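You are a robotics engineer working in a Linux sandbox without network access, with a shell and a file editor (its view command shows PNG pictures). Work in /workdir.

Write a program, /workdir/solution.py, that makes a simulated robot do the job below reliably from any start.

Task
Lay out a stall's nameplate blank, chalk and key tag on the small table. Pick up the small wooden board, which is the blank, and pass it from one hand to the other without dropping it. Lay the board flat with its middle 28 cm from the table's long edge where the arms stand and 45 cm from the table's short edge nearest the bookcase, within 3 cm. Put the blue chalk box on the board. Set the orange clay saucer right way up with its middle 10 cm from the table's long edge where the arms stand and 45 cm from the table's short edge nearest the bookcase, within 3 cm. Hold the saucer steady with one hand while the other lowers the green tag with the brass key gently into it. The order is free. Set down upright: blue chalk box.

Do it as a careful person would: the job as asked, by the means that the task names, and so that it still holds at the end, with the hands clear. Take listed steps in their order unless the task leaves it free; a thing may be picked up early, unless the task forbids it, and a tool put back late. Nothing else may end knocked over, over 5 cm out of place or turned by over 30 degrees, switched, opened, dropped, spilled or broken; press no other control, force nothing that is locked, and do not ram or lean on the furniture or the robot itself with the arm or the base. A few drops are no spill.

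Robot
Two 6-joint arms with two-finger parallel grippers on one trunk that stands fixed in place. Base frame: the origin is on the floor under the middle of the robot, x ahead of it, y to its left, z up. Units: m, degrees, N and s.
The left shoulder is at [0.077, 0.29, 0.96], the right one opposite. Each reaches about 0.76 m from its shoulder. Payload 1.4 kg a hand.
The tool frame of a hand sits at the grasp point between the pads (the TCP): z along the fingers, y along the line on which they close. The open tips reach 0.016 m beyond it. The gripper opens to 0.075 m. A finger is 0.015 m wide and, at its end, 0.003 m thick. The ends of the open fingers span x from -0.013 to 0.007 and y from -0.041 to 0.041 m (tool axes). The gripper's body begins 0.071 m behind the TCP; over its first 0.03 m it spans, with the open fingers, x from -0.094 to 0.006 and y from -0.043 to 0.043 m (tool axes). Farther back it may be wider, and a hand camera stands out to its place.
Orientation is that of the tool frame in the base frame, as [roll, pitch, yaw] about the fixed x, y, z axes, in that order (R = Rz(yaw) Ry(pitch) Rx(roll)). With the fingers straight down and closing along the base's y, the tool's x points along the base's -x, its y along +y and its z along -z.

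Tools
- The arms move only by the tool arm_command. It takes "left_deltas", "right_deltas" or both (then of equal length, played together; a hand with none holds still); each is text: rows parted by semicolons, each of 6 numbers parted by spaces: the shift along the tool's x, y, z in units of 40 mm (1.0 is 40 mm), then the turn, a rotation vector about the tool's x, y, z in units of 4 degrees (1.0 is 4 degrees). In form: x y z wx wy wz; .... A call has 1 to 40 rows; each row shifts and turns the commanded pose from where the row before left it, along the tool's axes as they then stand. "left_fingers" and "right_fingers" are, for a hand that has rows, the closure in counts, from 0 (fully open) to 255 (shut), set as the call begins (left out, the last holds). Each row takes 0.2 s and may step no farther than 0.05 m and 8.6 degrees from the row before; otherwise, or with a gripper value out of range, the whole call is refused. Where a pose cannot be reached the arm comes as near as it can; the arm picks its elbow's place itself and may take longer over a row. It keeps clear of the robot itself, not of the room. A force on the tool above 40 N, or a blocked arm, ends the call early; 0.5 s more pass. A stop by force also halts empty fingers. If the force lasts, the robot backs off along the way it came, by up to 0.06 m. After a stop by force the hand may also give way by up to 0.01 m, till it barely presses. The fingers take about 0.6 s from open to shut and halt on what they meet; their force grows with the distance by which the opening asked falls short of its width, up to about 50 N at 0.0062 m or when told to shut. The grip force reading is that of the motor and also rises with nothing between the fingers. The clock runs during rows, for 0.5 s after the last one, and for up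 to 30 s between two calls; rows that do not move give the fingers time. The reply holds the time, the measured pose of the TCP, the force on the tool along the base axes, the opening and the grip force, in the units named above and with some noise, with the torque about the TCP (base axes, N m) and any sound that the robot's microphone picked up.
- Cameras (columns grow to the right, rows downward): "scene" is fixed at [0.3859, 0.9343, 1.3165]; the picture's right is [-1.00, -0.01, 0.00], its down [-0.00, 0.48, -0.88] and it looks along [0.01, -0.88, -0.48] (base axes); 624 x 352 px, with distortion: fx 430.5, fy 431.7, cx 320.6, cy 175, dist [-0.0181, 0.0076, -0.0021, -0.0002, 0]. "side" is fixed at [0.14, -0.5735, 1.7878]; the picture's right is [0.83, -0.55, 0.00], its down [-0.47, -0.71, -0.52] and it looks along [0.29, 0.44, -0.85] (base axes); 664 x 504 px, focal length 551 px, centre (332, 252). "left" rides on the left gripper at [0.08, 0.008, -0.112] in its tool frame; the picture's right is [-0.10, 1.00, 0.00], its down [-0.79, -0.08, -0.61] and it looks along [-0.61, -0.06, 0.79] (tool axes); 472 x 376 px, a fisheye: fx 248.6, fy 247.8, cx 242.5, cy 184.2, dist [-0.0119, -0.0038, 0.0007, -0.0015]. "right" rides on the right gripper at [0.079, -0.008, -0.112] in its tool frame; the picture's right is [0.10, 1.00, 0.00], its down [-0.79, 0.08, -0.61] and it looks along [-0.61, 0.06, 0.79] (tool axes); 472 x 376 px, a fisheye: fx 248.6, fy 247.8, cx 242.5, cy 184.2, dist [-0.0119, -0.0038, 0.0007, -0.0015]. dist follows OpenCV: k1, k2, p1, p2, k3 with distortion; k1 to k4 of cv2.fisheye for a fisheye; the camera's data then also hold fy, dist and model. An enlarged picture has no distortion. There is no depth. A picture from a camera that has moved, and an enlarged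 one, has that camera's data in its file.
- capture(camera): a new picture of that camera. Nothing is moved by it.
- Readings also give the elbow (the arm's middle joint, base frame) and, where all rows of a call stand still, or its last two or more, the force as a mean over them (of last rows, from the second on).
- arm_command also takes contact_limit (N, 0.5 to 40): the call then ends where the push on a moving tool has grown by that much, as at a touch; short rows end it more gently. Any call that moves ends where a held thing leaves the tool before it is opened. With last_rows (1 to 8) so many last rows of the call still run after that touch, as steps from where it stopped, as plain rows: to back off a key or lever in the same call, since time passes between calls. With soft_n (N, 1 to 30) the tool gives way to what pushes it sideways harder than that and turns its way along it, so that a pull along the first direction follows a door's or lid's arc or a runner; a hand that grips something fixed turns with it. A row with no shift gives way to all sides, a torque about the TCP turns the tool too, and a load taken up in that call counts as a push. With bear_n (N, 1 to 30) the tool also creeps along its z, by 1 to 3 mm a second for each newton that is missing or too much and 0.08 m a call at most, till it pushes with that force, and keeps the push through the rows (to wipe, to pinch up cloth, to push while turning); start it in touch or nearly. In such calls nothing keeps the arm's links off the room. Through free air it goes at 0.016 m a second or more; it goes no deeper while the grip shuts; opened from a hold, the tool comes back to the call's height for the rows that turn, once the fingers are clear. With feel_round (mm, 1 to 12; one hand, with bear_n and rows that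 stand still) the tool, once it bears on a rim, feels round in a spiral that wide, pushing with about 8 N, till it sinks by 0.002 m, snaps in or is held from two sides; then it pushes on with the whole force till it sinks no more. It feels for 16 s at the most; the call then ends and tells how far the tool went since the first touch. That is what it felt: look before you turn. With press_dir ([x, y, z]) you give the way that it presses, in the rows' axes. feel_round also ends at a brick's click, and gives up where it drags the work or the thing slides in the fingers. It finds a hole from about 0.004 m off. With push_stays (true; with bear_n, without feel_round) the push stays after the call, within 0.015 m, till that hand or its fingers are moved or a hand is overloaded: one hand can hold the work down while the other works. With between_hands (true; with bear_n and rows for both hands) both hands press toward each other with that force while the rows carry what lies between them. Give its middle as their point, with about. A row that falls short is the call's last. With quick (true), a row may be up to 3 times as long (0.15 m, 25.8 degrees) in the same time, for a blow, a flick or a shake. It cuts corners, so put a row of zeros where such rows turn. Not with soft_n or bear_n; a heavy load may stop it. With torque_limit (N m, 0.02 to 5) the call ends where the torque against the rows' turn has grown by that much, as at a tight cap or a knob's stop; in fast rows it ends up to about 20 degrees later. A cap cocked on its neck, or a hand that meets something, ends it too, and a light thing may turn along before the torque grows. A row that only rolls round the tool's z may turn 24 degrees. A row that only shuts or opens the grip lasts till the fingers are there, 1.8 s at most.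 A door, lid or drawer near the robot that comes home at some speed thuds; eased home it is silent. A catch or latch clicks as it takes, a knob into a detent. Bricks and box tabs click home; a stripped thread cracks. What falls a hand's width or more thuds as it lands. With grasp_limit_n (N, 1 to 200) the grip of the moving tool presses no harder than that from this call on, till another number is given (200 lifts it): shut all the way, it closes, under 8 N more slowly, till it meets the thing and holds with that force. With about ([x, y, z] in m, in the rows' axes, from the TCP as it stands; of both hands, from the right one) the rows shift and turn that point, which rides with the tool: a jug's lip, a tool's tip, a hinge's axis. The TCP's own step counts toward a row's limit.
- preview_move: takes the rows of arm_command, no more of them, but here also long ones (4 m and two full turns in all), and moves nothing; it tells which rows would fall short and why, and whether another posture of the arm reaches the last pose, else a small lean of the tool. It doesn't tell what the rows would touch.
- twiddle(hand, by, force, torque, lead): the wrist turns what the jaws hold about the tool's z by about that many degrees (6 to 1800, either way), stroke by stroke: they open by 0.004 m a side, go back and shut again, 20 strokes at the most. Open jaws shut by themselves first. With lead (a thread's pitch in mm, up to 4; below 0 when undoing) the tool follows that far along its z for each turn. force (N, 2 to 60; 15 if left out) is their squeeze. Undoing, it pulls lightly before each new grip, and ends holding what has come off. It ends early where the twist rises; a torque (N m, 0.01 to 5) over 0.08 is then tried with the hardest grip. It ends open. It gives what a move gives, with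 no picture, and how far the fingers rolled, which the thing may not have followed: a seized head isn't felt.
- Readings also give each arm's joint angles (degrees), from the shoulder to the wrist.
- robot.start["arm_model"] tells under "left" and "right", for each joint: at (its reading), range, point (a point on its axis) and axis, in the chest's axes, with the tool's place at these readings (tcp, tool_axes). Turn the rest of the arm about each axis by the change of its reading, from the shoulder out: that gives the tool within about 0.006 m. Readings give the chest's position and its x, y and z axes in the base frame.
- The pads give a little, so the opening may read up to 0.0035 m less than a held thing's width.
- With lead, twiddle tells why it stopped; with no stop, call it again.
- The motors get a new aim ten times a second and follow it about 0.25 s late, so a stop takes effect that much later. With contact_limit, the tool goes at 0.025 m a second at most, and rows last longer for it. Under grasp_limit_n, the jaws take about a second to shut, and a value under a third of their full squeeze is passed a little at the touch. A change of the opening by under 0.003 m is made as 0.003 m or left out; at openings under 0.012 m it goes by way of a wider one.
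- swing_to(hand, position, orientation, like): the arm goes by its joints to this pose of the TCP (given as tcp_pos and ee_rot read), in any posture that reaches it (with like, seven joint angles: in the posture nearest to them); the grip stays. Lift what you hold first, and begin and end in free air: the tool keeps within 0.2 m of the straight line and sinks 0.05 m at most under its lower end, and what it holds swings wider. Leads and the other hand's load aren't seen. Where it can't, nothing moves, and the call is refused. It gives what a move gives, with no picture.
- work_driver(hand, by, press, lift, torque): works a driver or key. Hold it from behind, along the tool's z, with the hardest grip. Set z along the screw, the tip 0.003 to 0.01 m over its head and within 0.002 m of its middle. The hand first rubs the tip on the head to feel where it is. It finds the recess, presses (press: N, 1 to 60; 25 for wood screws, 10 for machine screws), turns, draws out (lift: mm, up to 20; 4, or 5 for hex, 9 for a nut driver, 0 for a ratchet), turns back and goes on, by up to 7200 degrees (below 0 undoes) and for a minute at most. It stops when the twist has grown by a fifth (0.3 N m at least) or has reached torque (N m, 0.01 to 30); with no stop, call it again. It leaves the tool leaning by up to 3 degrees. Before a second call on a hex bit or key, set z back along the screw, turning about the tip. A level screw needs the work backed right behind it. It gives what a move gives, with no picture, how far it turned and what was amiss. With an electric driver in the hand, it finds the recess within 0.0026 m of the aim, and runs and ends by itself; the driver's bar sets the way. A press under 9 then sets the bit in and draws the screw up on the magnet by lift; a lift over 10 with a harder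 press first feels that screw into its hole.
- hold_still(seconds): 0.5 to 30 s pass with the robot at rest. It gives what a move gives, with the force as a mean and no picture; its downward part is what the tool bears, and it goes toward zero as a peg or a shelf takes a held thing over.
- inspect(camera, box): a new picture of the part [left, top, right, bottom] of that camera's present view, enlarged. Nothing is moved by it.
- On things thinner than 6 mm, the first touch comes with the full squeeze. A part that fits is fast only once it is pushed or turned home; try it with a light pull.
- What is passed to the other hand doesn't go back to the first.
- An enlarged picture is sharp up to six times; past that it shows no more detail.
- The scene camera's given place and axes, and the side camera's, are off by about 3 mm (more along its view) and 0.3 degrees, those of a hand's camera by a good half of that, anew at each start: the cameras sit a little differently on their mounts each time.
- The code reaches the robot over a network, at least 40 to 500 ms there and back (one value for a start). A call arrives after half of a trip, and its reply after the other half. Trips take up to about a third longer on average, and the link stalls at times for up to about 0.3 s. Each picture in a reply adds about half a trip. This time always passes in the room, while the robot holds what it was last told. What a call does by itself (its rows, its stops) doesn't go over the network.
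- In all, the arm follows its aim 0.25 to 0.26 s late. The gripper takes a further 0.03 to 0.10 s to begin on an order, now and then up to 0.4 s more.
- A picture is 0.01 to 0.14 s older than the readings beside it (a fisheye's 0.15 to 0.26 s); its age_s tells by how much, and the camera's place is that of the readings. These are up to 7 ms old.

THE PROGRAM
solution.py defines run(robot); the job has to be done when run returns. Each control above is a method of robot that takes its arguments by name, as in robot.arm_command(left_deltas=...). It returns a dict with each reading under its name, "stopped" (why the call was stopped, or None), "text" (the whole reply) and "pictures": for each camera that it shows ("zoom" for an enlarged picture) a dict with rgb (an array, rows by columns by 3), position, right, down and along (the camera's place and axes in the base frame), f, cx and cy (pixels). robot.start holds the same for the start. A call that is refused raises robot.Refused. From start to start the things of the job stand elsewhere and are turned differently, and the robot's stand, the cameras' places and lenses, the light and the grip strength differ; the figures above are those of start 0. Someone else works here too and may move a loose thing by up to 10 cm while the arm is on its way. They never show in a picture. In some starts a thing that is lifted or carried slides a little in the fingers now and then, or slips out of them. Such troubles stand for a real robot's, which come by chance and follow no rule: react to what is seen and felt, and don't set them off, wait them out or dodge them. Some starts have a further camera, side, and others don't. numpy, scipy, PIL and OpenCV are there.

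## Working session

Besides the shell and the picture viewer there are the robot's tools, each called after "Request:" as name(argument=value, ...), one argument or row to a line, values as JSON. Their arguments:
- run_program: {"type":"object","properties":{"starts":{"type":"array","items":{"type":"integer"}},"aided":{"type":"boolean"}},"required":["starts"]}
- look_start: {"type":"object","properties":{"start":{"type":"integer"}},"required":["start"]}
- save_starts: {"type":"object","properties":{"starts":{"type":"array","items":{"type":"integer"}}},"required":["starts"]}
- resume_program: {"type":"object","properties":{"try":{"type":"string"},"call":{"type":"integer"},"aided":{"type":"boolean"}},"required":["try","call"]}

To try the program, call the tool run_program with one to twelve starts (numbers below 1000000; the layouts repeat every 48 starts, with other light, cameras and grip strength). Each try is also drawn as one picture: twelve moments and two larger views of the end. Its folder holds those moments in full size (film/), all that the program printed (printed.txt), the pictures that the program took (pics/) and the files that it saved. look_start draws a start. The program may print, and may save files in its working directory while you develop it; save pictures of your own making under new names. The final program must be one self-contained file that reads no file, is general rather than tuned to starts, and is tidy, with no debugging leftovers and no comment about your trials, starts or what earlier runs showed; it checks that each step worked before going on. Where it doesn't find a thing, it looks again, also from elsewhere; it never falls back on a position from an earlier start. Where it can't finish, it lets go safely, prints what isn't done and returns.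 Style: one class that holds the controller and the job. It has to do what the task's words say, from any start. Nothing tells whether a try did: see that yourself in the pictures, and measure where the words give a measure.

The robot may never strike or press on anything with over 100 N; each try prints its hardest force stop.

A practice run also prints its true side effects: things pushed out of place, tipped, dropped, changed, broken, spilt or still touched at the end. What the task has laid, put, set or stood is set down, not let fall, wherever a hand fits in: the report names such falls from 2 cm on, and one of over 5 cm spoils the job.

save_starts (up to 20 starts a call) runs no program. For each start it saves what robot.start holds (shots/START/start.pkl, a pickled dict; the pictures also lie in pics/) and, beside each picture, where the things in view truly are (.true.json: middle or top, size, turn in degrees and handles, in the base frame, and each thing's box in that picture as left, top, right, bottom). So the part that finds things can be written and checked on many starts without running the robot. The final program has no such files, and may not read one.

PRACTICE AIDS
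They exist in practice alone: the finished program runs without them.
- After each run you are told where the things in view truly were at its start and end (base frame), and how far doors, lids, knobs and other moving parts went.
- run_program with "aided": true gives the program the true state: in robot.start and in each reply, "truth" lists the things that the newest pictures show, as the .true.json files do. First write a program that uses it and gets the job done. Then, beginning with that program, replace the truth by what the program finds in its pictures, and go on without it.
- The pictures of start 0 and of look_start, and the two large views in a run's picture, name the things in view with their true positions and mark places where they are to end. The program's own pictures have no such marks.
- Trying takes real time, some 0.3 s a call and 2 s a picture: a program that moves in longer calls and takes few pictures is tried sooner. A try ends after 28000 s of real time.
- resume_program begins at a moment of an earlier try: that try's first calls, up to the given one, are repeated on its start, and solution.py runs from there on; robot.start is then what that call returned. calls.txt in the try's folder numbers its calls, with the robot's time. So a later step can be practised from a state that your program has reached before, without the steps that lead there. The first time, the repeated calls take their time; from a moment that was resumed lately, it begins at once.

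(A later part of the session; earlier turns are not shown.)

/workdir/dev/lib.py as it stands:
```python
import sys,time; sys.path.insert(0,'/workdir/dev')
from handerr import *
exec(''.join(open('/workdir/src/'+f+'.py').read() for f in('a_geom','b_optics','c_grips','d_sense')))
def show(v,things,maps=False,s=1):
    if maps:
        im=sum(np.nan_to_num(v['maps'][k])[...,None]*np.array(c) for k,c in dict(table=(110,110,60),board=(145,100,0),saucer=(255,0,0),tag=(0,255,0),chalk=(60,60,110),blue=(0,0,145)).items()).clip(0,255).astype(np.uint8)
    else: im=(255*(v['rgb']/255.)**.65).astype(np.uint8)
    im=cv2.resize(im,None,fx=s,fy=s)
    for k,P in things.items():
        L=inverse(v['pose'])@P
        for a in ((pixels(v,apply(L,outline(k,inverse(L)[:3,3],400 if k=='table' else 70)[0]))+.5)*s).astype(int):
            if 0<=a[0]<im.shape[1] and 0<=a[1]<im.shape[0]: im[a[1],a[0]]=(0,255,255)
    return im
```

```bash
cd /workdir; cat src/e_move.py
```

```text
    # ---- Judging poses ----

    def clearance(self, hand, joints, opening, load=None, skip=(), other=None):
        """Room around an arm and its load (kind, pose in the tool). Fingers and load may come down to the table."""
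        balls = self.balls(hand, joints, opening)
        height = balls[..., 2] - balls[..., 3] - TABLE_Z
        gap = np.minimum(np.delete(height, np.s_[14:36], -1).min(-1) * 1.5 + 0.004, height.min(-1) * 10 + 0.05)
        gap = np.minimum(gap, ball_gap(balls[..., 14:, :], balls[..., :9, :]) - 0.02)
        links = balls[..., 5:14, :]
        gap = np.minimum(gap, (solid_distance(links[..., :3], self.solids()[0]) - links[..., 3]).min(-1) - 0.015)
        if load:
            balls = np.concatenate([balls, carry_balls(self.true_frames(hand, joints)[3] @ load[1],
                                                       thing_balls(load[0]))], -2)
            skip = tuple(skip) + (load[0],)
        other = self.balls(OTHER[hand]) if other is None else other.copy()
        other[..., 3] += np.minimum(0.6 * other[..., 3], 0.016) + 0.005
        gap = np.minimum(gap, ball_gap(balls, other))
        for solid in self.solids(skip):
            gap = np.minimum(gap, (solid_distance(balls[..., 5:, :3], solid) - balls[..., 5:, 3]).min(-1))
        return gap

    def reach_cost(self, hand, tools):
        joints, slack = self.joints_for(hand, tools)
        shun = sum(np.exp(-(norm(joints - posture) / (30 * DEG)) ** 2) for posture in self.troubles[hand])
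        return np.where(slack > 2, 1.5 * ramp(slack, 18, 2) ** 2 + shun ** 2, np.inf)

    def cost(self, hand, tools, opening, load=None, skip=(), other=None, start=0.0):
        """Add to start how awkward tool poses are: infinite if out of reach or in collision."""
        cost = start + self.reach_cost(hand, tools)
        fit = np.isfinite(cost)
        if fit.any():
            load = load and (load[0], np.broadcast_to(load[1], tools.shape)[fit])
            gap = self.clearance(hand, self.joints_for(hand, tools[fit])[0], opening, load, skip, other)
            cost[fit] += np.where(gap > 0.002, 1.5 * ramp(gap, 0.03, 0.002) ** 2, np.inf)
        return cost

    # ---- Moving ----

    def send(self, hand, aims, **options):
        """Command the arm through the joint aims, a row each; tells whether it ran to the end."""
        for first in range(0, len(aims), 40):
            part = aims[first:first + 40]
            poses = arm_frames(hand, np.vstack([self.aim[hand], part]))[3]
            steps = inverse(poses[:-1]) @ poses[1:]
            rows = np.c_[steps[:, :3, 3] / 0.04, Rotation.from_matrix(steps[:, :3, :3]).as_rotvec() / (4 * DEG)]
            options[hand + "_deltas"] = "; ".join(" ".join(f"{value:.5f}" for value in row) for row in rows)
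            self.reading = self.robot.arm_command(**options)
            self.aim[hand] = part[-1]
            if self.reading["stopped"] or "would meet" in self.reading["text"]:
                self.aim[hand], self.lean[hand], self.trim[hand] = self.joints(hand), np.zeros(6), np.zeros(6)
                return False
        return True

    def anchor(self, hand):
        """Rows count from the commanded pose, which a stop leaves in doubt: command the present pose outright."""
        self.aim[hand], self.lean[hand], self.trim[hand] = self.joints(hand), np.zeros(6), np.zeros(6)
        self.reading = self.robot.swing_to(hand=hand, position=self.reading[hand + "_tcp_pos"],
                                           orientation=self.reading[hand + "_ee_rot"],
                                           like=self.reading[hand + "_joint angles"])

    def sag(self, hand, joints):
        """How far the joints give under what the hand holds."""
        if hand not in self.held:
            return np.zeros(6)
        kind, in_tool = self.held[hand]
        heights = (arm_frames(hand, joints + 1e-4 * np.eye(7, 6))[3] @ in_tool)[:, 2, 3]
        return self.WEIGHT[kind] * (heights[:6] - heights[6]) / 1e-4 / self.STIFFNESS

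    def follow(self, hand, path, speed):
        """Run along joint waypoints with a soft start and end, leading each joint by its friction and sag."""
        path = np.vstack([self.joints(hand), path])
        tools = arm_frames(hand, path)[3]
        spin = Rotation.from_matrix((inverse(tools[:-1]) @ tools[1:])[:, :3, :3]).magnitude()
        spin = np.maximum(spin, np.abs(np.diff(path, axis=0)).max(1)) / (np.clip(40 * speed, 2.5, 6.5) * DEG)
        length = np.r_[0, np.cumsum(np.maximum(norm(np.diff(tools[:, :3, 3], axis=0)) / (0.2 * speed), spin) + 1e-9)]
        count = np.arange(int(length[-1]) + 3) + 0.5
        pace = np.cumsum(np.minimum(np.minimum(count, count[::-1]) / 2, 1))
        strain = self.aim[hand] - path[0] - self.DEAD_BAND * self.lean[hand]
        aims, last = [], path[0]
        for at, blend in zip(pace / pace[-1] * length[-1], ramp(count, -0.5, 2.5)):
            joints = np.array([np.interp(at, length, column) for column in path.T])
            self.lean[hand] = np.clip(self.lean[hand] + np.clip((joints - last) / (0.2 * DEG), -1, 1), -1, 1)
            lead = (1 - blend) * strain + blend * (self.sag(hand, joints) + self.trim[hand])
            aims.append(joints + self.DEAD_BAND * self.lean[hand] + lead)
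            last = joints
        arrived = self.send(hand, np.array(aims))
        self.check_holds()
        if not arrived:
            raise RuntimeError(f"the {hand} arm was stopped: {self.reading['stopped'] or 'too near the robot itself'}")

    def settle(self, hand, pose, tolerance=0.002):
        """Work off what the soft joints have left of a move; where the fingertips bear on something, ease off."""
        target = np.clip(self.joints_for(hand, pose)[0], JOINT_LOW, JOINT_HIGH)
        for last in (False, False, False, True):
            miss = between(self.read_tool(hand), arm_frames(hand, target)[3])
            if self.reading[hand + "_force"][2] > 11:
                self.send(hand, np.linspace(self.aim[hand], self.joints(hand), 4)[1:3])
                self.trim[hand] = np.zeros(6)
                return
            if last or (norm(miss[:3]) < tolerance and norm(miss[3:]) < 1.5 * DEG):
                return
            error = np.clip(target - self.joints(hand), -1.5 * DEG, 1.5 * DEG)
            lean = np.where(np.abs(error) > 0.1 * DEG, np.sign(error), self.lean[hand])
            step = 0.9 * error + 0.6 * self.DEAD_BAND * (lean - self.lean[hand])
            extra = self.aim[hand] + step - target - self.DEAD_BAND * lean - self.sag(hand, target)
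            self.lean[hand], self.trim[hand] = lean, np.clip(extra / 2, -DEG, DEG)
            self.send(hand, self.aim[hand] + np.outer([0.5, 1], step))
            self.check_holds()

    def slide(self, hand, pose, speed=0.06):
        """Move the tool straight to a pose nearby."""
        start = self.tool(hand)
        line = np.array([nudged(start, between(start, pose) * part) for part in np.linspace(0.125, 1, 8)])
        joints = self.joints_for(hand, line)[0]
        if joint_slack(joints).min() < -6:
            raise RuntimeError(f"a short move is out of the {hand} arm's reach")
        self.follow(hand, np.clip(joints, JOINT_LOW, JOINT_HIGH), speed)

    def route(self, hand, goal):
        """A clear joint path to the goal: direct, or by way of raised or random postures."""
        start, load = self.joints(hand), self.held.get(hand)

        def raised(joints, rise):
            lifted = arm_joints(hand, shift(z=rise) @ arm_frames(hand, joints)[3])
            return np.clip(lifted, JOINT_LOW + [0, 0, 0.15, 0.03, 0, 0], JOINT_HIGH - [0, 0, 0, 0.03, 0, 0])

        def room(path):
            gap = self.clearance(hand, path, self.width(hand), load)
            tools = self.true_frames(hand, path)[3]
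            low = carry_balls(tools @ load[1], thing_balls(load[0])) if load else carry_balls(tools, hand_balls(OPEN))
            return np.minimum(gap, (low[..., 2] - low[..., 3]).min(-1) - TABLE_Z + 0.005), tools

        ends, (first, final) = room(np.array([start, goal]))
        rises = (0, 0.04, 0.09, 0.16)
        vias = [(raised(start, a), raised(goal, b)) for a, b in itertools.product(rises, rises)]
        for _ in range(260):
            parts, up = np.sort(self.random.uniform(-0.3, 1.3, (2, 6)).clip(0, 1), 0), self.random.uniform(0, 0.22, 2)
            scatter = self.random.normal(0, self.random.uniform(0, 0.3), (2, 6))
            vias.append([raised(start + (goal - start) * p + s, rise) for p, s, rise in zip(parts, scatter, up)])
        best = (np.inf, None, np.inf)
        for tried, via in enumerate(vias):
            if tried in (1, 16, 70) and best[2] < 0.002:
                break
            stops = [start, *via, goal]
            path = np.vstack([np.linspace(a, b, int(np.abs(b - a) @ [30, 30, 22, 14, 12, 8] / 1.5) + 2)
                              for a, b in zip(stops, stops[1:])])
            path[1:-1] = ndimage.uniform_filter1d(path, 3, axis=0)[1:-1]
            gap, tools = room(path)
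            need = np.minimum(0.03, np.minimum(*[end - 0.002 + 0.2 * norm(tools[:, :3, 3] - pose[:3, 3])
                                                 for end, pose in zip(ends, (first, final))]))
            lack = max(np.max(need - gap), 0)
            effort = np.abs(np.diff(path, axis=0)).max(1).sum() + 4 * norm(np.diff(tools[:, :3, 3], axis=0)).sum()
            if effort + 400 * lack < best[0]:
                best = (effort + 400 * lack, path, lack)
        if best[2] > 0.018:
            raise RuntimeError(f"no clear way for the {hand} arm")
        return best[1]

    def travel(self, hand, goal):
        """Go through free air to a tool pose or to joint angles."""
        if goal.shape == (4, 4):
            goal = self.joints_for(hand, goal)[0]
        if joint_slack(goal) < -6:
            raise RuntimeError(f"a pose is out of the {hand} arm's reach")
        if np.abs(goal - self.joints(hand)).max() > 1.5 * DEG:
            self.trim[hand] = self.trim[hand] * 0.6
            self.follow(hand, self.route(hand, np.clip(goal, JOINT_LOW, JOINT_HIGH))[1:], 0.12 if hand in self.held else 0.19)

    def rest(self, *hands):
        for hand in hands:
            if hand not in self.held:
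                self.travel(hand, self.REST[hand])

    def jaws(self, hand, opening, rows=2, **options):
        """Set the opening; a stop on force halts the fingers, so they are then told again."""
        options[hand + "_fingers"] = int(round(255 * (1 - min(opening, OPEN) / OPEN)))
        if not any(self.send(hand, np.tile(self.aim[hand], (rows, 1)), **options) for _ in range(3)):
            raise RuntimeError(f"the {hand} fingers are blocked")

    def grips_something(self, hand, kind):
        least, most = self.THICKNESS[kind]
        return least < self.width(hand) < most

    def check_holds(self):
        for hand, (kind, _) in list(self.held.items()):
            if not self.grips_something(hand, kind):
                del self.held[hand], self.things[kind]
                raise RuntimeError(f"the {kind} slipped out of the {hand} hand")

    def close_on(self, hand, kind, grip, force):
        """Bring the fingers round a thing, guided by the hand's camera, and close them on it."""
        planned = self.pose(kind)
        self.jaws(hand, self.JAWS[kind], rows=1)
        self.travel(hand, planned @ grip @ self.STANDOFF)
        for standoff in (self.STANDOFF, shift(z=-0.036), np.eye(4)):
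            if standoff is not self.STANDOFF:
                self.slide(hand, self.pose(kind) @ grip @ standoff)
                self.settle(hand, self.pose(kind) @ grip @ standoff, 0.003)
            seen = self.look(hand, kind) or self.filled(kind, self.pose(kind), [self.latest]) > 0.85
            change = between(planned, self.pose(kind))
            if not seen or norm(change[:3]) > 0.02 or norm(change[3:]) > (35 if kind == "tag" else 15) * DEG:
                raise RuntimeError(f"the {kind} is not where it was")
        self.settle(hand, self.pose(kind) @ grip)
        if norm(between(self.tool(hand), self.pose(kind) @ grip)[:3]) > 0.012:
            raise RuntimeError(f"the {hand} hand did not get to the {kind}")
        self.jaws(hand, 0, rows=6, grasp_limit_n=force)
        if not self.grips_something(hand, kind):
            raise RuntimeError(f"the {hand} hand did not get hold of the {kind}")

    def pick_up(self, hand, kind, grip):
        self.close_on(hand, kind, grip, self.SQUEEZE[kind])
        self.held[hand] = (kind, inverse(seated(kind, grip)))
        self.slide(hand, shift(z=self.HOVER[kind]) @ self.tool(hand))
        self.look(hand, kind)

    def let_go(self, hand, opening):
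        """Open the fingers and draw them back along their length."""
        if hand in self.held:
            kind = self.held[hand][0]
            self.things[kind] = self.pose(kind)
            del self.held[hand]
        self.jaws(hand, opening, rows=3)
        self.trim[hand] = np.zeros(6)
        self.slide(hand, self.tool(hand) @ self.STANDOFF)

    def hover(self, hand, target, onto):
        """Carry the held thing over a target pose; returns the target as it lies on what is to carry the thing."""
        kind = self.held[hand][0]
        self.travel(hand, shift(z=self.HOVER[kind]) @ target @ inverse(self.held[hand][1]))
        self.look(hand, kind)
        if onto is None:
            return target
        before = self.pose(onto)
        if not self.look(hand, onto, self.latest) and self.filled(onto, before, [self.latest]) < 0.5:
            raise RuntimeError(f"the {onto} is not where it was")
        return shift(*between(before, self.pose(onto))[:2]) @ target

    def set_down(self, hand, target, onto=None):
        """Lower the held thing to a target pose till it stands, and let go."""
        tool = self.hover(hand, target, onto) @ inverse(self.held[hand][1])
        self.slide(hand, shift(z=0.01) @ tool)
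        self.settle(hand, shift(z=0.01) @ tool)
        self.slide(hand, shift(z=-0.004) @ tool, 0.02)
        self.let_go(hand, self.width(hand) + 0.022)
```

```bash
cd /workdir; cat src/f_job.py
```

```text
    # ---- Planning ----

    def room_at(self, kind, poses, skip=()):
        """Distance from a thing at each of the poses to the other things."""
        balls = carry_balls(poses, thing_balls(kind))
        return np.min([(solid_distance(balls[..., :3], solid) - balls[..., 3]).min(-1)
                       for solid in self.solids((kind, *skip))], 0)

    def take_cost(self, hand, kind, tools, skip=(), other=None, start=0.0):
        """Cost of approaching, gripping and lifting with the tool at these poses."""
        cost = start + self.reach_cost(hand, shift(z=self.HOVER[kind]) @ tools) / 3
        cost = self.cost(hand, tools @ self.STANDOFF, self.JAWS[kind], None, (kind, *skip), other, 2 * cost) / 2
        cost = self.cost(hand, tools, self.JAWS[kind], None, (kind, *skip), other, cost)
        return self.cost(hand, tools @ shift(z=-0.028), self.JAWS[kind], None, (kind, *skip), other, 9 * cost) / 9

    def plan_carry(self, kind, targets, penalty=0.0, skip=(), onto=None, hands=None, other=None):
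        """The cheapest (cost, hand, source pose, grip, target) that brings a thing to one of the targets."""
        best = (np.inf,)
        holder, pose = self.holder(kind), self.pose(kind)
        sources = pose @ turn(2, np.arange(24 if kind == "saucer" else 1) * 15 * DEG)
        under = (*skip, "saucer", "board") if self.ground(kind, pose[:3, 3]) > TABLE_Z else skip
        ways, start = (inverse(self.held[holder][1])[None], np.zeros(1)) if holder else grips(kind)
        for hand in [holder] if holder else hands or self.free_hands():
            partner = self.idle_balls(OTHER[hand]) if other is None else other
            take = start[None] if holder else self.take_cost(hand, kind, sources[:, None] @ ways, under, partner, start)
            cost = self.take_cost(hand, kind, targets[:, None] @ seated(kind, ways), (*skip, onto), partner,
                                  take.min(0) + np.reshape(penalty, (-1, 1)))
            for stage in self.LOWERING[:3:2] if onto == "saucer" else ():
                cost = self.cost(hand, targets[:, None] @ stage @ ways, TAG[1], None, (kind, onto, *skip), partner,
                                 3 * cost) / 3
            target, way = np.unravel_index(cost.argmin(), cost.shape)
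            if cost.min() < best[0]:
                best = (cost.min(), hand, sources[take[:, way].argmin()], ways[way], targets[target])
        return best

    def laying(self, flat, grip):
        """Tool poses that lay the board: far edge on the table, near edge on the lowered finger, finger drawn out."""
        way = np.arctan2(grip[1, 2], grip[0, 2])
        edge = int(round(way / (np.pi / 2)))
        hinge = turn(2, edge * np.pi / 2) @ shift(BOARD[edge % 2] / 2, 0, -BOARD[2] / 2)
        local = inverse(hinge) @ grip
        touch = hinge @ turn(1, np.arcsin(0.05 / max(0.071 - local[0, 3], 0.12))) @ local
        tip = (grip @ shift(-0.003, 0, 0.013))[:3, 3]
        up = np.sign(grip[2, 1])
        under = shift(tip[0], tip[1], 0.001 - BOARD[2] / 2) @ turn(2, way)
        ramped = (turn(1, 26 * DEG) @ frame(TOOL_AT_ZERO) @ turn(2, up * np.pi / 2)
                  @ shift(0.003, up * (self.LAYING_JAWS / 2 + 0.003), -0.016))
        return flat @ touch, flat @ under @ ramped, flat @ under @ shift(-0.045, 0, 0.003) @ ramped

    def flat_poses(self, offsets):
        """Poses of the board lying on the table, its middle off the goal by these amounts either way."""
        x, y, yaw = grid(offsets, offsets, np.arange(24) * 15 * DEG)
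        return self.goal("board") @ shift(x, y) @ turn(2, yaw)

    def laying_costs(self, hand, ways, flats, skip):
        """The cost of laying the board to each of the poses from each of the grips."""
        balls = carry_balls(flats, thing_balls("board"))
        beside = (solid_distance(balls[..., :3], self.shapes("saucer", self.goal("saucer"))[0]) - balls[..., 3]).min(-1)
        room, local = self.room_at("board", flats, skip), inverse(self.goal("board")) @ flats
        miss = norm(local[:, :2, 3])
        cost = np.where(room > 0.004, 3 * ramp(room, 0.025, 0.004) ** 2 + 1.5 * ramp(beside, 0.05, 0.0) ** 2, np.inf)
        cost = cost + 0.6 * np.abs(np.sin(2 * heading(local))) ** 0.5 + np.minimum(200 * miss, 3 + 30 * miss)
        touch, under, out = np.moveaxis([self.laying(flats, grip) for grip in ways], 1, 0)
        partner = self.balls(OTHER[hand], self.REST[OTHER[hand]])
        cost = 2 * cost + self.reach_cost(hand, shift(z=0.04) @ touch) / 2 + self.reach_cost(hand, out) / 2
        for tools, opening in ((touch, BOARD[2]), (under, self.LAYING_JAWS), (out, self.LAYING_JAWS)):
            cost = self.cost(hand, tools, opening, None, ("board", *skip), partner, cost)
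        return cost / 2

    def plan_laying(self, skip):
        """The cheapest (cost, hand, pose of the board): at the goal, or else as near to it as there is room."""
        hand, best = self.holder("board"), (np.inf,)
        for offsets in ([-0.008, 0, 0.008], np.linspace(-0.12, 0.12, 9)):
            flats = self.flat_poses(offsets)
            cost = self.laying_costs(hand, inverse(self.held[hand][1])[None], flats, skip)[0]
            if cost.min() < best[0]:
                best = (cost.min(), hand, flats[cost.argmin()])
            if best[0] < 6:
                break
        return best

    def plan_push(self, skip):
        """The cheapest (cost, hand, tool's pose at the edge, board's pose after) to push the lying board."""
        edge, side, tilt = grid(np.arange(4), [0, np.pi], np.arange(-40, 41, 10) * DEG)
        board, ahead = self.pose("board"), turn(2, edge * np.pi / 2)
        way = (inverse(board @ ahead) @ self.goal("board"))[:, 0, 3]
        touch = ahead @ shift(-BOARD[edge % 2] / 2 - 0.011, 0, -0.002) @ pinch(side, tilt)
        steps = board @ ahead @ shift(np.linspace(-0.015, way, 5)) @ inverse(ahead)
        free = (way > 0.008) & (self.room_at("board", steps[2:], skip).min(0) > 0)
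        best = (np.inf,)
        for hand in self.free_hands():
            cost = self.cost(hand, steps @ touch, self.JAWS["board"], None, ("board", *skip),
                             self.idle_balls(OTHER[hand]), np.where(free, -10 * way, np.inf)).max(0)
            cost += self.reach_cost(hand, shift(z=0.05) @ steps[0] @ touch)
            if cost.min() < best[0]:
                best = (cost.min(), hand, touch[cost.argmin()], steps[-1, cost.argmin()])
        return best

    def plan_pass(self, skip):
        """The cheapest (cost, giver, giver's grip, board's pose at the pass, receiver's grip)."""
        ways, awkward = grips("board")
        x, y, z, yaw = grid([0.38, 0.44, 0.5, 0.56], np.arange(-3, 4) * 0.06, [0.9, 0.96], np.arange(18) * 20 * DEG)
        meetings = shift(x, y, z) @ turn(2, yaw)
        detour = 2 * norm(meetings[:, :3, 3] - self.goal("board")[:3, 3])
        holder, best = self.holder("board"), (np.inf,)
        for giver in [holder] if holder else HANDS:
            taker = OTHER[giver]
            if holder:
                firsts, first_cost = inverse(self.held[holder][1])[None], np.zeros(1)
            else:
                firsts = ways
                first_cost = self.take_cost(giver, "board", self.pose("board") @ ways, skip,
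                                            self.idle_balls(taker), awkward)
            if first_cost.min() > best[0] or np.isinf(first_cost.min()):
                continue
            lays = np.sort(self.laying_costs(taker, ways, self.flat_poses([0]), skip), axis=1)
            second_cost = awkward + 0.6 * lays[:, 0] + 0.4 * np.minimum(lays[:, 1], lays[:, 0] + 5)
            ones, twos = np.argsort(first_cost)[:14], np.argsort(second_cost)[:60]
            give = first_cost[ones, None] + self.reach_cost(giver, meetings @ firsts[ones, None]) + detour
            tools = meetings @ ways[twos, None]
            take = second_cost[twos, None] + self.reach_cost(taker, tools) + self.reach_cost(taker, tools @ self.STANDOFF)
            apart = ball_gap(carry_balls(firsts[ones, None], hand_balls(OPEN)), carry_balls(ways[twos], hand_balls(OPEN)))
            total = give[:, None] + take + np.where(apart > 0.03, 2 * ramp(apart, 0.06, 0.03), np.inf)[..., None]
            for pair in np.argsort(total.min(-1), axis=None)[:40]:
                i, j = np.unravel_index(pair, apart.shape)
                if total[i, j].min() >= best[0]:
                    break
                spots = np.argsort(total[i, j])[:6]
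                first, second = meetings[spots] @ firsts[ones[i]], meetings[spots] @ ways[twos[j]]
                giving, taking = self.joints_for(giver, first)[0], self.joints_for(taker, second)[0]
                gap = np.minimum(self.clearance(giver, giving, OPEN, None, ("board",), self.balls(taker, taking, OPEN)),
                                 self.clearance(taker, taking, OPEN, None, ("board",), self.balls(giver, giving, OPEN)))
                cost = total[i, j, spots] + np.where(gap > 0.01, 2 * ramp(gap, 0.035, 0.01), np.inf)
                if cost.min() < best[0]:
                    best = (cost.min(), giver, firsts[ones[i]], meetings[spots[cost.argmin()]], ways[twos[j]])
        return best

    def plan_tag(self, skip):
        """The cheapest (cost, hand, tag's grip, tag's target, saucer's pose, steadying grip)."""
        turned = self.pose("saucer") @ turn(2, np.arange(24) * 15 * DEG)
        targets = turned @ shift(-0.014, 0.01, SAUCER_FLOOR + (TAG[2] - SAUCER_HEIGHT) / 2)
        ways, awkward = grips("saucer")
        awkward[norm((ways - seated("saucer", ways))[:, :3, 1]) > 0.01] = np.inf
        best = (np.inf,)
        for hand in [self.holder("tag")] if self.holder("tag") else HANDS:
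            helper = OTHER[hand]
            alone = self.plan_carry("tag", targets, 0, skip, "saucer", [hand])[0]
            tools = turned[:, None] @ ways
            steady = self.take_cost(helper, "saucer", tools, skip, self.idle_balls(hand), awkward)
            for index in np.argsort(steady, axis=None)[:60]:
                i, j = np.unravel_index(index, steady.shape)
                if steady[i, j] + alone >= best[0] - 0.3:
                    break
                arm = self.balls(helper, self.joints_for(helper, tools[i, j])[0], 0.005)
                plan = self.plan_carry("tag", targets, steady[i, j], skip, "saucer", [hand], arm)
                if plan[0] < best[0]:
                    best = (plan[0], hand, plan[3], plan[4], turned[i], ways[j])
        return best

    # ---- The job ----

    def carry(self, kind, plan, onto=None):
        """Carry out a plan of plan_carry."""
        _, hand, source, grip, target = plan
        self.rest(OTHER[hand])
        if not self.holder(kind):
            self.things[kind] = source
            self.pick_up(hand, kind, grip)
        self.set_down(hand, target, onto)

    def put_aside(self, kind):
        """Take a thing to a free spot away from the goals and from the board; tells if there was a way."""
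        x, y, yaw = grid(np.arange(-0.23, 0.2, 0.05), np.arange(-0.37, 0.38, 0.053), np.arange(8) * np.pi / 4)
        spots = self.things["table"] @ shift(x, y) @ turn(2, yaw) @ self.stances(kind)[0]
        busy = [self.goal("board"), self.goal("saucer"), self.things.get("board", self.goal("board"))]
        away = np.min([norm(spots[:, :2, 3] - pose[:2, 3]) for pose in busy], 0)
        room = self.room_at(kind, spots)
        plan = self.plan_carry(kind, spots, np.where((room > 0.03) & (away > 0.19),
                                                     6 * ramp(away, 0.3, 0.19) + 2 * ramp(room, 0.1, 0.03), np.inf))
        if np.isfinite(plan[0]):
            self.carry(kind, plan)
        return np.isfinite(plan[0])

    def unhindered(self, kind, planner, loose):
        """The planner's best plan for a thing; None if a thing had to be put aside first, for room or a new grip."""
        plan = planner(())
        loose = {name for name in loose if name in self.things}
        if plan[0] > 6 and loose:
            least = planner(loose)[0]
            costs = {name: planner(loose - {name})[0] for name in loose if least + 4 < plan[0]}
            if any(self.put_aside(name) for name in sorted(costs) if costs[name] >= min(least + 2, max(costs.values()))):
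                return None
        if np.isfinite(plan[0]):
            return plan
        if kind != "board" and self.put_aside(kind):
            return None
        raise RuntimeError(f"found no way to move the {kind}")

    def pass_board(self):
        """Take the board off its stand and pass it to the other hand."""
        if not self.holder("board"):
            plan = self.unhindered("board", self.plan_pass, ("chalk", "saucer", "tag"))
            if plan is None:
                return
            self.rest(OTHER[plan[1]])
            self.pick_up(plan[1], "board", plan[2])
        plan = self.plan_pass(())
        if np.isinf(plan[0]):
            raise RuntimeError("found no way to pass the board")
        _, giver, first, meeting, second = plan
        taker = OTHER[giver]
        self.travel(giver, meeting @ first)
        self.look(giver, "board")
        self.close_on(taker, "board", second, self.SQUEEZE["board"])
        self.held = {taker: ("board", inverse(second))}
        self.passed = True
        self.let_go(giver, self.JAWS["board"])
        self.rest(giver)
        self.look(taker, "board")

    def lay_board(self):
        """Rest the board's far edge on the table, lower the near edge on a finger, and draw the finger out."""
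        plan = self.unhindered("board", self.plan_laying, ("chalk", "saucer", "tag"))
        if plan is None:
            return
        _, hand, flat = plan
        self.travel(hand, shift(z=0.04) @ self.laying(flat, inverse(self.held[hand][1]))[0])
        self.look(hand, "board")
        touch, under, out = self.laying(flat, inverse(self.held[hand][1]))
        self.slide(hand, shift(z=0.008) @ touch)
        self.settle(hand, shift(z=0.008) @ touch)
        self.slide(hand, shift(z=-0.002) @ touch, 0.02)
        del self.held[hand]
        self.things["board"] = flat
        self.jaws(hand, self.LAYING_JAWS)
        self.trim[hand] = np.zeros(6)
        self.slide(hand, under, 0.03)
        self.slide(hand, out, 0.04)
        self.slide(hand, shift(z=0.04) @ out)

    def push_board(self):
        """Push the lying board toward its goal with the tips of the open fingers."""
        plan = self.unhindered("board", self.plan_push, ("chalk", "saucer", "tag"))
        if plan is None:
            return
        _, hand, touch, after = plan
        self.rest(OTHER[hand])
        self.jaws(hand, self.JAWS["board"], rows=1)
        behind = shift(*0.015 * np.sign(touch[:2, 3]) * (np.abs(touch[:2, 3]) > 0.03)) @ touch
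        self.travel(hand, shift(z=0.05) @ self.pose("board") @ behind)
        if not self.look(hand, "board"):
            raise RuntimeError("the board is not where it was")
        self.slide(hand, self.pose("board") @ behind, 0.04)
        self.settle(hand, self.pose("board") @ behind)
        self.things["board"] = after
        self.slide(hand, after @ touch, 0.03)
        self.settle(hand, after @ touch)
        self.slide(hand, shift(z=0.03) @ after @ behind)

    def plan_chalk(self, skip):
        x, y, yaw = grid([-0.03, 0, 0.03], [-0.02, 0, 0.02], np.arange(24) * 15 * DEG)
        local = shift(x, y, (BOARD[2] + CHALK[2]) / 2) @ turn(2, yaw)
        margin = (BOARD[:2] / 2 - np.abs(apply(local, body_points("chalk"))[..., :2])).min((1, 2))
        penalty = np.where(margin > 0, 1.5 * ramp(margin, 0.035, 0) ** 2 + 8 * np.hypot(x, y), np.inf)
        return self.plan_carry("chalk", self.pose("board") @ local, penalty, skip, "board")

    def plan_saucer(self, skip):
        targets = self.goal("saucer") @ turn(2, np.arange(24) * 15 * DEG)
        penalty = np.where(self.room_at("saucer", targets, skip) > 0.002, 0, np.inf)
        return self.plan_carry("saucer", targets, penalty, skip)

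    def place_chalk(self):
        plan = self.unhindered("chalk", self.plan_chalk, ("tag", "saucer"))
        if plan:
            self.carry("chalk", plan, "board")

    def place_saucer(self):
        plan = self.unhindered("saucer", self.plan_saucer, ("tag", "chalk"))
        if plan:
            self.carry("saucer", plan)

    def place_tag(self):
        """One hand takes the tag; the other pinches the saucer's rim while key, ring and tag are laid into it."""
        self.tag_lowered = False
        plan = self.unhindered("tag", self.plan_tag, ())
        if plan and not self.holder("tag"):
            self.pick_up(plan[1], "tag", plan[2])
            plan = self.unhindered("tag", self.plan_tag, ())
        if plan is None:
            return
        _, hand, _, target, saucer, steady = plan
        helper = OTHER[hand]
        self.things["saucer"] = saucer
        arriving = self.balls(helper, self.joints_for(helper, saucer @ steady @ shift(z=[0, -0.06]))[0]).reshape(-1, 4)
        if ball_gap(self.balls(hand), arriving) < 0.08:
            self.travel(hand, shift(*0.5 * between(self.tool(hand), arm_frames(hand, self.REST[hand])[3])[:3])
                        @ self.tool(hand))
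        self.close_on(helper, "saucer", steady, 12)
        target = self.hover(hand, self.pose("saucer") @ inverse(saucer) @ target, "saucer")
        tools = target @ self.LOWERING @ inverse(self.held[hand][1])
        self.slide(hand, tools[0])
        self.settle(hand, tools[0])
        for tool in tools[1:]:
            if not self.grips_something(helper, "saucer"):
                raise RuntimeError(f"the {helper} hand lost the saucer's rim")
            self.slide(hand, tool, 0.025)
        self.let_go(hand, self.width(hand) + 0.011)
        self.tag_lowered = True
        self.rest(hand)
        self.let_go(helper, self.JAWS["saucer"])

    def undone(self):
        """The parts of the job that the latest pictures do not show as done: (thing, step that does it, words)."""
        def offset(kind, origin):
            if origin is None or kind not in self.things or self.holder(kind):
                return np.full(3, np.inf)
            return np.abs((inverse(origin) @ self.things[kind])[:3, 3])

        checks = [
            (self.passed, "board", self.pass_board, "the board is not passed from hand to hand"),
            (norm(offset("board", self.goal("board"))) < 0.02, "board",
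             self.lay_board if self.holder("board") else self.push_board, "the board does not lie in its place"),
            ((offset("chalk", self.things.get("board")) < [0.07, 0.04, 0.03]).all(), "chalk",
             self.place_chalk, "the chalk box does not stand on the board"),
            (norm(offset("saucer", self.goal("saucer"))) < (0.024 if self.tag_lowered else 0.016), "saucer",
             self.place_saucer, "the saucer does not stand in its place"),
            (self.tag_lowered and norm(offset("tag", self.things.get("saucer"))) < 0.04, "tag",
             self.place_tag, "the tag is not lowered into the saucer"),
        ]
        return [check[1:] for check in checks if not check[0]]

    def ready(self, kind):
        """Whether a thing can be dealt with now: it is found, and what is to carry it lies on the table."""
        carrier = {"chalk": "board", "tag": "saucer"}.get(kind, "table")
        return kind in self.things and carrier in self.things and self.things[carrier][2, 3] < TABLE_Z + 0.025

    def look_around(self):
        """Survey the table; while a thing is missing, look again with the hands in other places."""
        self.survey()
        for change in ([35, 0, 0, 0, 0, 0], [-35, 0, 0, 0, 0, 0], [0, 35, -40, -10, 0, 0], [0, -15, 10, -20, 0, 0]):
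            if all(kind in self.things for kind in self.JAWS):
                return
            for hand in self.free_hands()[::-1 if change[0] < 0 else 1]:
                self.attempt(self.travel, hand, self.REST[hand] + np.array(change) * DEG)
            self.survey()

    def attempt(self, step, *arguments):
        try:
            step(*arguments)
        except (RuntimeError, self.robot.Refused) as setback:
            print("Setback:", setback)
            return False
        return True

    def recover(self):
        """After a setback: see what the hands still hold, free the empty ones and bring them out of the way."""
        self.reading = self.robot.hold_still(seconds=1)
        self.attempt(self.check_holds)
        for hand in sorted(HANDS, key=lambda hand: -self.tool(hand)[2, 3]):
            if np.abs(self.joints(hand) - self.REST[hand]).max() < 8 * DEG:
                continue
            self.troubles[hand].append(self.joints(hand))
            if hand not in self.held:
                self.attempt(self.let_go, hand, self.width(hand) + 0.02 * (self.reading[hand + "_finger_force"] > 5))
                self.attempt(self.rest, hand)
            elif self.tool(hand)[2, 3] < TABLE_Z + 0.08:
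                self.attempt(self.slide, hand, shift(z=0.05) @ self.tool(hand))
            self.attempt(self.anchor, hand)

    def empty_hands(self):
        """Set down whatever is held."""
        for kind, _ in list(self.held.values()):
            if kind == "board":
                self.lay_board()
            elif not self.put_aside(kind):
                raise RuntimeError(f"found no room to put the {kind} down")

    def work(self):
        pictures = self.robot.start["pictures"]
        if not self.find_table(pictures):
            self.attempt(self.rest, *HANDS)
            pictures = {camera: self.robot.capture(camera=camera)["pictures"][camera] for camera in pictures}
            if not self.find_table(pictures):
                print("Not done: nothing, since the table was not found")
                return
        self.survey(pictures)
        tries = collections.Counter()
        for _ in range(25):
            if not self.attempt(self.rest, *HANDS):
                self.recover()
            self.look_around()
            steps = [(kind, step) for kind, step, _ in self.undone() if self.ready(kind) and tries[step] < 7]
            if not steps:
                break
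            kind, step = steps[0]
            tries[step] += 1
            if not self.attempt(step if self.holder(kind) or not self.held else self.empty_hands):
                self.recover()
        for _ in range(3):
            if not self.attempt(self.empty_hands):
                self.recover()
        self.attempt(self.rest, *HANDS)
        for _, _, words in self.undone():
            print("Not done:", words)


def run(robot):
    StallRobot(robot).work()
```

```bash
cd /workdir; cat dev/debug.py; cat dev/mock.py; cat dev/ed.py; cat dev/feas.py
```

```text
# ===== development only =====
import time as _time, pickle as _pickle, signal as _signal, os as _os, threading as _th
np.set_printoptions(precision=1,suppress=True,linewidth=220)
_U=np.r_[[1000]*3,[1/DEG]*3]
_N={'side table top':'table','small wooden board':'board','blue chalk box':'chalk','clay saucer':'saucer','green key fob':'tag','mug':'mug'}
import builtins as _b
_LOG=None; _STATES=[]
def print(*a,**k):
    t=' '.join(str(x) for x in a)
    if _LOG: _LOG.write(t+'\n'); _LOG.flush()
    if not _LOG or t.startswith(('Setback','Not done','REFUSED','WATCH','real time','EVENT')): _b.print(t[:230] if _LOG else t)
class _Stop(BaseException): pass
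class _Tap:
    def __init__(s,r): s.r=r; s.start=r.start; s.Refused=r.Refused; s.n=0; s.log=[]; s.t=0; s.truth={}; s.t0=_time.time(); s.note(r.start)
    def note(s,o):
        for t in o.get('truth') or []:
            if t['name'] in _N: s.truth[_N[t['name']]]=t
    def __getattr__(s,k):
        def f(**a):
            s.n+=1
            try: o=getattr(s.r,k)(**a)
            except s.Refused as e: print('REFUSED',k,e); raise
            s.t=o.get('time',s.t); s.note(o); s.log.append((k,a,o))
            x={q:v for q,v in o.items() if q not in('text','time','pictures','truth','stops so far') and not q.startswith(('stopped in','left_','right_','chest','left joints','right joints')) and v is not None and str(v) not in ('','[]','False')}
            if x: print('EVENT #%d'%s.n,x)
            return o
        return f
def _p(T): return '%s yaw %.0f tilt %.0f'%((T[:3,3]*1000).round().astype(int),heading(T)/DEG,np.arccos(np.clip(T[2,2],-1,1))/DEG)
def _wrap(name,after):
    f=getattr(StallRobot,name)
    def g(s,*a,**k):
        if _time.time()-s.robot.t0>_LIMIT: raise _Stop()
        t=_time.time()
        if name in('look','survey') and _LOG: _STATES.append((name,s.robot.n,[x for x in a if isinstance(x,str)],_pickle.dumps({q:v for q,v in s.__dict__.items() if q not in('robot','latest','reading')}),{q:v for q,v in s.reading.items() if q!='pictures'}))
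        if after is None: print('[#%d %.0fs]'%(s.robot.n,s.robot.t),name,*[x for x in a if isinstance(x,str)],flush=True)
        o=f(s,*a,**k)
        if after: after(s,o,_time.time()-t,*a,**k)
        return o
    setattr(StallRobot,name,g)
def _tr(s,k):
    t=s.robot.truth.get(k)
    return ' TRUE %s yaw %s tilt %s'%(t.get('centre',t.get('top')),t.get('yaw'),t.get('tilt')) if t else ''
def _near(k,T):
    W=grips(k)[0]; return W[np.argmin(norm((T@W)[:,:3,3])/.05+norm((T@W-np.eye(4))[:,:3,:3].reshape(-1,9)))]
def _look(s,o,dt,hand,target=None,*a,**k):
    print('   #%d look'%s.robot.n,hand,target,o,'err',between(s.read_tool(hand),s.tool(hand))*_U,'w %.1f'%(s.width(hand)*1000),(_p(s.pose(target))+_tr(s,target)) if target in s.things else '',('inhand '+str(between(np.eye(4),s.held[hand][1]@_near(target,s.held[hand][1]))*_U)) if s.holder(target)==hand else '')
    if hasattr(s,'latest') and 'rgb' in s.latest: _save(s,s.latest)
def _save(s,v):
    im=(255*(v['rgb']/255.)**.7).astype(np.uint8)
    for k in s.things:
        L=inverse(v['pose'])@s.pose(k)
        for a in (pixels(v,apply(L,outline(k,inverse(L)[:3,3],400 if k=='table' else 90)[0]))+.5).astype(int):
            if 0<=a[0]<im.shape[1] and 0<=a[1]<im.shape[0]: im[a[1],a[0]]=(0,255,255)
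    cv2.putText(im,'#%d %s'%(s.robot.n,v['camera']),(5,im.shape[0]-8),0,.6,(255,255,0),2)
    if _LOG: cv2.imwrite('ov_%03d_%s.jpg'%(s.robot.n,v['camera']),im[...,::-1],[1,92])
def _survey(s,o,dt,*a,**k):
    print('   #%d survey %.0fs'%(s.robot.n,dt),'; '.join(k+' '+_p(s.pose(k))+_er(s,k) for k in s.things),'handle',len(s.handle_ways))
    for v in o or []: _save(s,v)
def _er(s,k):
    t=s.robot.truth.get(k)
    return ' e%.0f'%(1000*norm(s.pose(k)[:3,3]-t.get('centre',t.get('top')))) if t else ''
def _plan(s,o,dt,*a,**k): print('   plan %.2f %s skip %s (%.1fs)'%(o[0],o[1] if len(o)>1 else '',a,dt))
def _settle(s,o,dt,hand,pose,*a,**k):
    e=between(pose,s.tool(hand))*_U
    if norm(e[:3])>3: print('   #%d settle left over'%s.robot.n,e,s.reading.get(hand+'_force'))
def _jaws(s,o,dt,hand,opening,*a,**k):
    if opening==0: print('   #%d shut'%s.robot.n,hand,s.width(hand),s.reading.get(hand+'_finger_force'),s.reading.get(hand+'_force'),(s.joints(hand)/DEG).round())
_LIMIT=1500
for _n in('pass_board','lay_board','place_chalk','place_saucer','place_tag','close_on','set_down','let_go','put_aside','recover','push_board','right_chalk'):
    if hasattr(StallRobot,_n): _wrap(_n,None)
for _n in('plan_pass','plan_laying','plan_push','plan_chalk','plan_saucer','plan_tag'): _wrap(_n,_plan)
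_wrap('look',_look); _wrap('survey',_survey); _wrap('settle',_settle); _wrap('jaws',_jaws); _wrap('send',lambda *a,**k:0); _wrap('clearance',lambda *a,**k:0)
def run(robot):
    global _LOG; _LOG=open('log.txt','w')
    dog=_th.Timer(_LIMIT+120,lambda:_os._exit(3)); dog.daemon=True; dog.start()
    tap=_Tap(robot)
    if _NOSIDE: tap.start=dict(tap.start,pictures={c:p for c,p in tap.start['pictures'].items() if c!='side'})
    try: _main(tap)
    except _Stop: print('WATCHDOG')
    finally:
        dog.cancel(); print('real time %.0f cpu %.0f'%(_time.time()-tap.t0,_time.process_time())); _pickle.dump((tap.start,tap.log),open('log.pkl','wb')); _pickle.dump(_STATES,open('states.pkl','wb'))
def _main(tap):
    s=StallRobot(tap); s.work()
    for v in s.close_ups((s.things['table']@shift(-.13))[:3,3],.12): cv2.imwrite('end_%s.jpg'%v['camera'],(255*(v['rgb'][...,::-1]/255.)**.7).astype(np.uint8))
_NOSIDE=False
"""kinematic dry run: perfect arms, vision replaced by the believed state"""
import sys,time,signal,io,contextlib,os; sys.path[:0]=['/workdir','/workdir/dev']
from handerr import load,poses
import solution as S; from solution import *
os.chdir('/tmp')
class M:
    class Refused(Exception): pass
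    def __init__(s,n):
        s.start,T=load(n); s.P=poses(T); s.r={k:v for k,v in s.start.items() if k not in('pictures','arm_model')}
        s.T={h:frame(Rotation.from_euler('xyz',s.r[h+'_ee_rot'],degrees=True).as_matrix(),s.r[h+'_tcp_pos']) for h in HANDS}
    def hold_still(s,**a): return s.r
    swing_to=hold_still
    def arm_command(s,**a):
        s.r=dict(s.r)
        for h in HANDS:
            if h+'_deltas' not in a: continue
            for row in a[h+'_deltas'].split(';'):
                v=np.array(row.split(),float); assert norm(v[:3])<=1.25 and norm(v[3:])<=2.15,v
                s.T[h]=s.T[h]@nudged(np.eye(4),np.r_[v[:3]*.04,v[3:]*4*DEG]); s.r['time']+=.2
            s.r[h+'_tcp_pos']=s.T[h][:3,3]; s.r[h+'_ee_rot']=Rotation.from_matrix(s.T[h][:3,:3]).as_euler('xyz',degrees=True); s.r['time']+=.7
            if h+'_fingers' in a:
                w=OPEN*(1-a[h+'_fingers']/255)
                if w==0:
                    b=s.bot; k=min(('board','chalk','saucer','tag'),key=lambda k:solid_distance((s.T[h]@shift(z=.012))[:3,3],b.shapes(k,b.pose(k))[0])); w=dict(board=.01,chalk=.025,saucer=.004,tag=.04)[k]
                s.r[h+'_width']=w
        return s.r
def ft(s,p):
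    m=s.robot.r; m.bot=s; s.things=dict(m.P); s.things['mug']=shift(z=-.053)@m.P['board']; s.handle_ways=heading(m.P['table'])-np.pi/2+np.arange(-1,2)*15*DEG
    if len(sys.argv)>3: exec(sys.argv[3])
    return True
def lk(s,*a,**k): s.latest={}; return True
StallRobot.find_table=ft; StallRobot.look=lk; StallRobot.survey=StallRobot.develop=StallRobot.look_around=StallRobot.carve_handle=lambda *a,**k:None; StallRobot.key_side=lambda *a:1
def boom(*a): raise TimeoutError
signal.signal(signal.SIGALRM,boom)
for n in eval(sys.argv[1]):
    t=time.time(); signal.alarm(200); o=io.StringIO(); tap=S._Tap(M(n))
    try:
        with contextlib.redirect_stdout(o): StallRobot(tap).work()
    except Exception: import traceback; o.write('Crash '+traceback.format_exc()[-700:].replace('\n','|'))
    L=o.getvalue().split('\n')
    if sys.argv[2]=='v': print(o.getvalue())
    print(n,'calls',tap.n,'%.0fs cpu %.0f'%(tap.t,time.time()-t),' '.join(l.split()[1]+l.split()[2][0] if l.startswith('   plan') else 'PARK-'+l.split()[-1] for l in L if l.startswith('   plan') or 'put_aside' in l)[:150],sorted({l for l in L if l.startswith(('Setback','Not done','Crash'))}) or '',flush=True)
import re
def sub(f,old,new):
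    p='/workdir/src/'+f+'.py'; s=open(p).read(); assert s.count(old)==1,(f,s.count(old),old); open(p,'w').write(s.replace(old,new))
def func(f,name,new):
    """replace a whole def"""
    p='/workdir/src/'+f+'.py'; L=open(p).read().split('\n')
    i=[k for k,l in enumerate(L) if re.match(r'(    )?def %s\('%name,l)]; assert len(i)==1,(name,i); i=i[0]
    ind=len(L[i])-len(L[i].lstrip()); j=i+1
    while j<len(L) and (not L[j].strip() or len(L[j])-len(L[j].lstrip())>ind): j+=1
    while not L[j-1].strip(): j-=1
    L[i:j+(not new.strip())]=new.strip('\n').split('\n') if new.strip() else []; open(p,'w').write('\n'.join(L))
"""feasibility of plans when a thing was moved by up to 10 cm"""
import sys,time; sys.path[:0]=['/workdir/dev']
from handerr import load,poses
exec(''.join(open('/workdir/src/'+f+'.py').read() for f in('a_geom','b_optics','c_grips','d_sense','e_move','f_job')))
np.set_printoptions(precision=3); kind=sys.argv[1]; rng=np.random.default_rng(1); C=[]
for n in eval(sys.argv[2]):
    S,T=load(n); P=poses(T)
    class R: start=S
    b=StallRobot(R); P['mug']=shift(z=-.053)@P['board']; b.handle_ways=heading(P['table'])-np.pi/2+np.arange(-1,2)*15*DEG
    for rep in range(int(sys.argv[3])):
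        b.things=dict(P)
        if kind!='board': b.things['board']=b.goal('board')@turn(2,np.pi/2*(b.room_at('board',b.goal('board')@turn(2,np.pi/2))>.015))
        if kind in('saucer','tag'): b.things['chalk']=shift(z=.0235)@b.things['board']
        if kind=='tag': b.things['saucer']=b.goal('saucer')
        for _ in range(50*(rep>0)):
            a=rng.uniform(0,7); Q=shift(*rng.uniform(.04,.1)*np.array([np.cos(a),np.sin(a)]))@P[kind]@turn(2,rng.uniform(-.5,.5))
            if b.room_at(kind,Q)>0.01 and (np.abs(apply(inverse(P['table'])@Q,body_points(kind))[:,:2])<TABLE[:2]/2-.01).all(): b.things[kind]=Q; break
        c=getattr(b,'plan_'+kind)(())[0]; C.append(c)
        if c>8: print(n,rep,b.things[kind][:2,3].round(3),round(heading(b.things[kind])/DEG),'mug',P['mug'][:2,3].round(2),round(c,1),end=' | ')
print(kind,len(C),np.isinf(C).sum(),np.percentile(np.minimum(C,99),[50,90,97]).round(1))
```

```bash
cd /workdir; cat dev/vistest.py; cat dev/hd.py; cat dev/replay.py; cat dev/handerr.py | head -40; ls shots | wc -l
```

```text
from lib import *
StallRobot.close_ups=lambda s,p,r: [s.develop(c,s.robot.start['pictures'][c]) for c in s.fixed]
noside=int(sys.argv[2]); E={}
for n in eval(sys.argv[1]):
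    S,T=load(n); P=poses(T)
    if noside: del S['pictures']['side']
    class R: start=S
    t=time.time(); b=StallRobot(R); ok=b.find_table(S['pictures']); V=b.survey(S['pictures'])
    P['mug']=shift(z=-.053)@P['board']; out=''; bad=not ok
    for k in P:
        if k not in b.things: out+=f' {k} MISSING'; bad=1; continue
        e=between(P[k],b.things[k] if k=='table' else P['table']@inverse(b.things['table'])@b.things[k])*U; a=(e[5]+90)%180-90 if k not in('saucer','mug') else 0
        sc=b.match(k,b.things[k],V)[1] if k!='table' else 0; E.setdefault(k,[]).append((norm(e[:3]),abs(a),sc*100))
        out+=f' {k[:3]} {norm(e[:3]):.0f}/{a:.0f}/{sc:.2f}'; bad|=norm(e[:3])>14 or (abs(a)>8 and k!='tag')
    if bad: print(n,out,len(b.handle_ways),round(time.time()-t,1),flush=True)
for k in E: print(k,np.percentile(E[k],[0,10,50,90,100],axis=0).T.round(1).tolist())
from replay import *
StallRobot.locate=lambda *a:None
for d,S,L,ST in runs(sys.argv[1]):
    sv=[x for x in ST if x[0]=='survey']; out=[]
    for st in sv[1:5]:
        b=bot(S,L,st,int(sys.argv[2])); b.survey(); w=((b.handle_ways-heading(b.things['table']))/15/DEG).round().astype(int)%24
        out.append(''.join('#' if i in w else '!' if i==18 else '.' for i in range(24)))
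    print('%4s'%d.split('start')[1],*out)
"""rebuild views of recorded surveys"""
from lib import *
import glob
def runs(pat):
    for d in sorted(glob.glob('/workdir/runs/'+pat)):
        S,L=pickle.load(open(d+'/log.pkl','rb')); yield d,S,L,pickle.load(open(d+'/states.pkl','rb'))
def bot(S,L,st,noside=False):
    class R:
        start=S; n=st[1]
        def capture(s,camera):
            i=next(i for i in range(st[1]-1,len(L)) if L[i][0]=='capture' and L[i][1]['camera']==camera and (i>=st[1] or st[0]=='look' and L[i+1][0]!='capture')); return L[i][2]
        def inspect(s,camera,box):
            for i in range(st[1],min(st[1]+8,len(L))):
                if L[i][0]=='inspect' and L[i][1]['camera']==camera: return L[i][2]
            return {'pictures':{'zoom':s.capture(camera)['pictures'][camera]}}
    b=StallRobot(R()); b.__dict__.update(pickle.loads(st[3])); b.reading=st[4]
    if noside: b.fixed=['scene']
    return b
import sys; sys.path.insert(0,'/workdir/dev')
from mont import *
exec(open('/workdir/src/a_geom.py').read()+open('/workdir/src/b_optics.py').read())
np.set_printoptions(precision=1,suppress=True,linewidth=200)
NAMES={'side table top':'table','small wooden board':'board','blue chalk box':'chalk','clay saucer':'saucer','green key fob':'tag'}
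def poses(T):
    P={NAMES[k]:shift(*t.get('centre',t.get('top')))@turn(2,t['yaw']*DEG) for k,t in T.items() if k in NAMES}
    P['table']=P['table']@turn(2,-np.pi/2); P['tag']=P['tag']@shift(.003,0,-.001); P['board'][2,3]+=.0005; return P
def tool(r,h): return frame(Rotation.from_euler('xyz',r[h+'_ee_rot'],degrees=True).as_matrix(),r[h+'_tcp_pos'])
area=np.stack(grid(np.linspace(-.3,.3,30),np.linspace(-.44,.44,40),[0]),-1)
def locate(p,t,P,wood):
    v=dict(p); v['maps']=colour_maps(p,wood); mount=inverse(t)@camera_pose(p)
    B=hand_balls(.075)[:-4]; B=np.c_[apply(inverse(mount),B[:,:3]),B[:,3]+.005]
    S=[(v,k,(lambda x,k=k: inverse(nudged(t,x)@mount)@P[k]),lambda pts: hidden(pts,np.zeros(3),B,[])) for k in P]
    x,C,sh=fit_outlines(S,np.diag([.01]*3+[.07]*3)**2,(36,24,14,8,5,5))
    im=p['rgb'].copy()
    for _,k,pl,_ in S:
        for a in pixels(p,apply(pl(x),outline(k,inverse(pl(x))[:3,3],200)[0])).round().astype(int):
            if 0<=a[0]<im.shape[1] and 0<=a[1]<im.shape[0]: im[a[1],a[0]]=(0,255,255)
    return x,C,sh,im
U=np.r_[[1000]*3,[1/DEG]*3]
if __name__=='__main__':
    S,L=pickle.load(open('/workdir/runs/007_start14/log.pkl','rb')); P=poses(load(14)[1]); ims=[]; out=[]
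    for l in L:
        h=l['h']; p=l['pic']['pictures'][h]; t=tool(l['r2'],h)
        x,C,sh,im=locate(p,t,P,wood_tint(S['pictures'][h],apply(P['table'],area))); ims.append(im); q=arm_joints(h,t)
        print(h[0],(q/DEG).round().astype(int),x*U,'sd',(np.sqrt(np.diag(C))*U)[[0,1,2,5]],'dq',(arm_joints(h,nudged(t,x))-q)/DEG); out.append((14,h,t,x,C))
    save('/workdir/dev/m.png',montage(ims[::2][:12],4,1700)); pickle.dump(out,open('/workdir/dev/herr.pkl','wb'))
60
```

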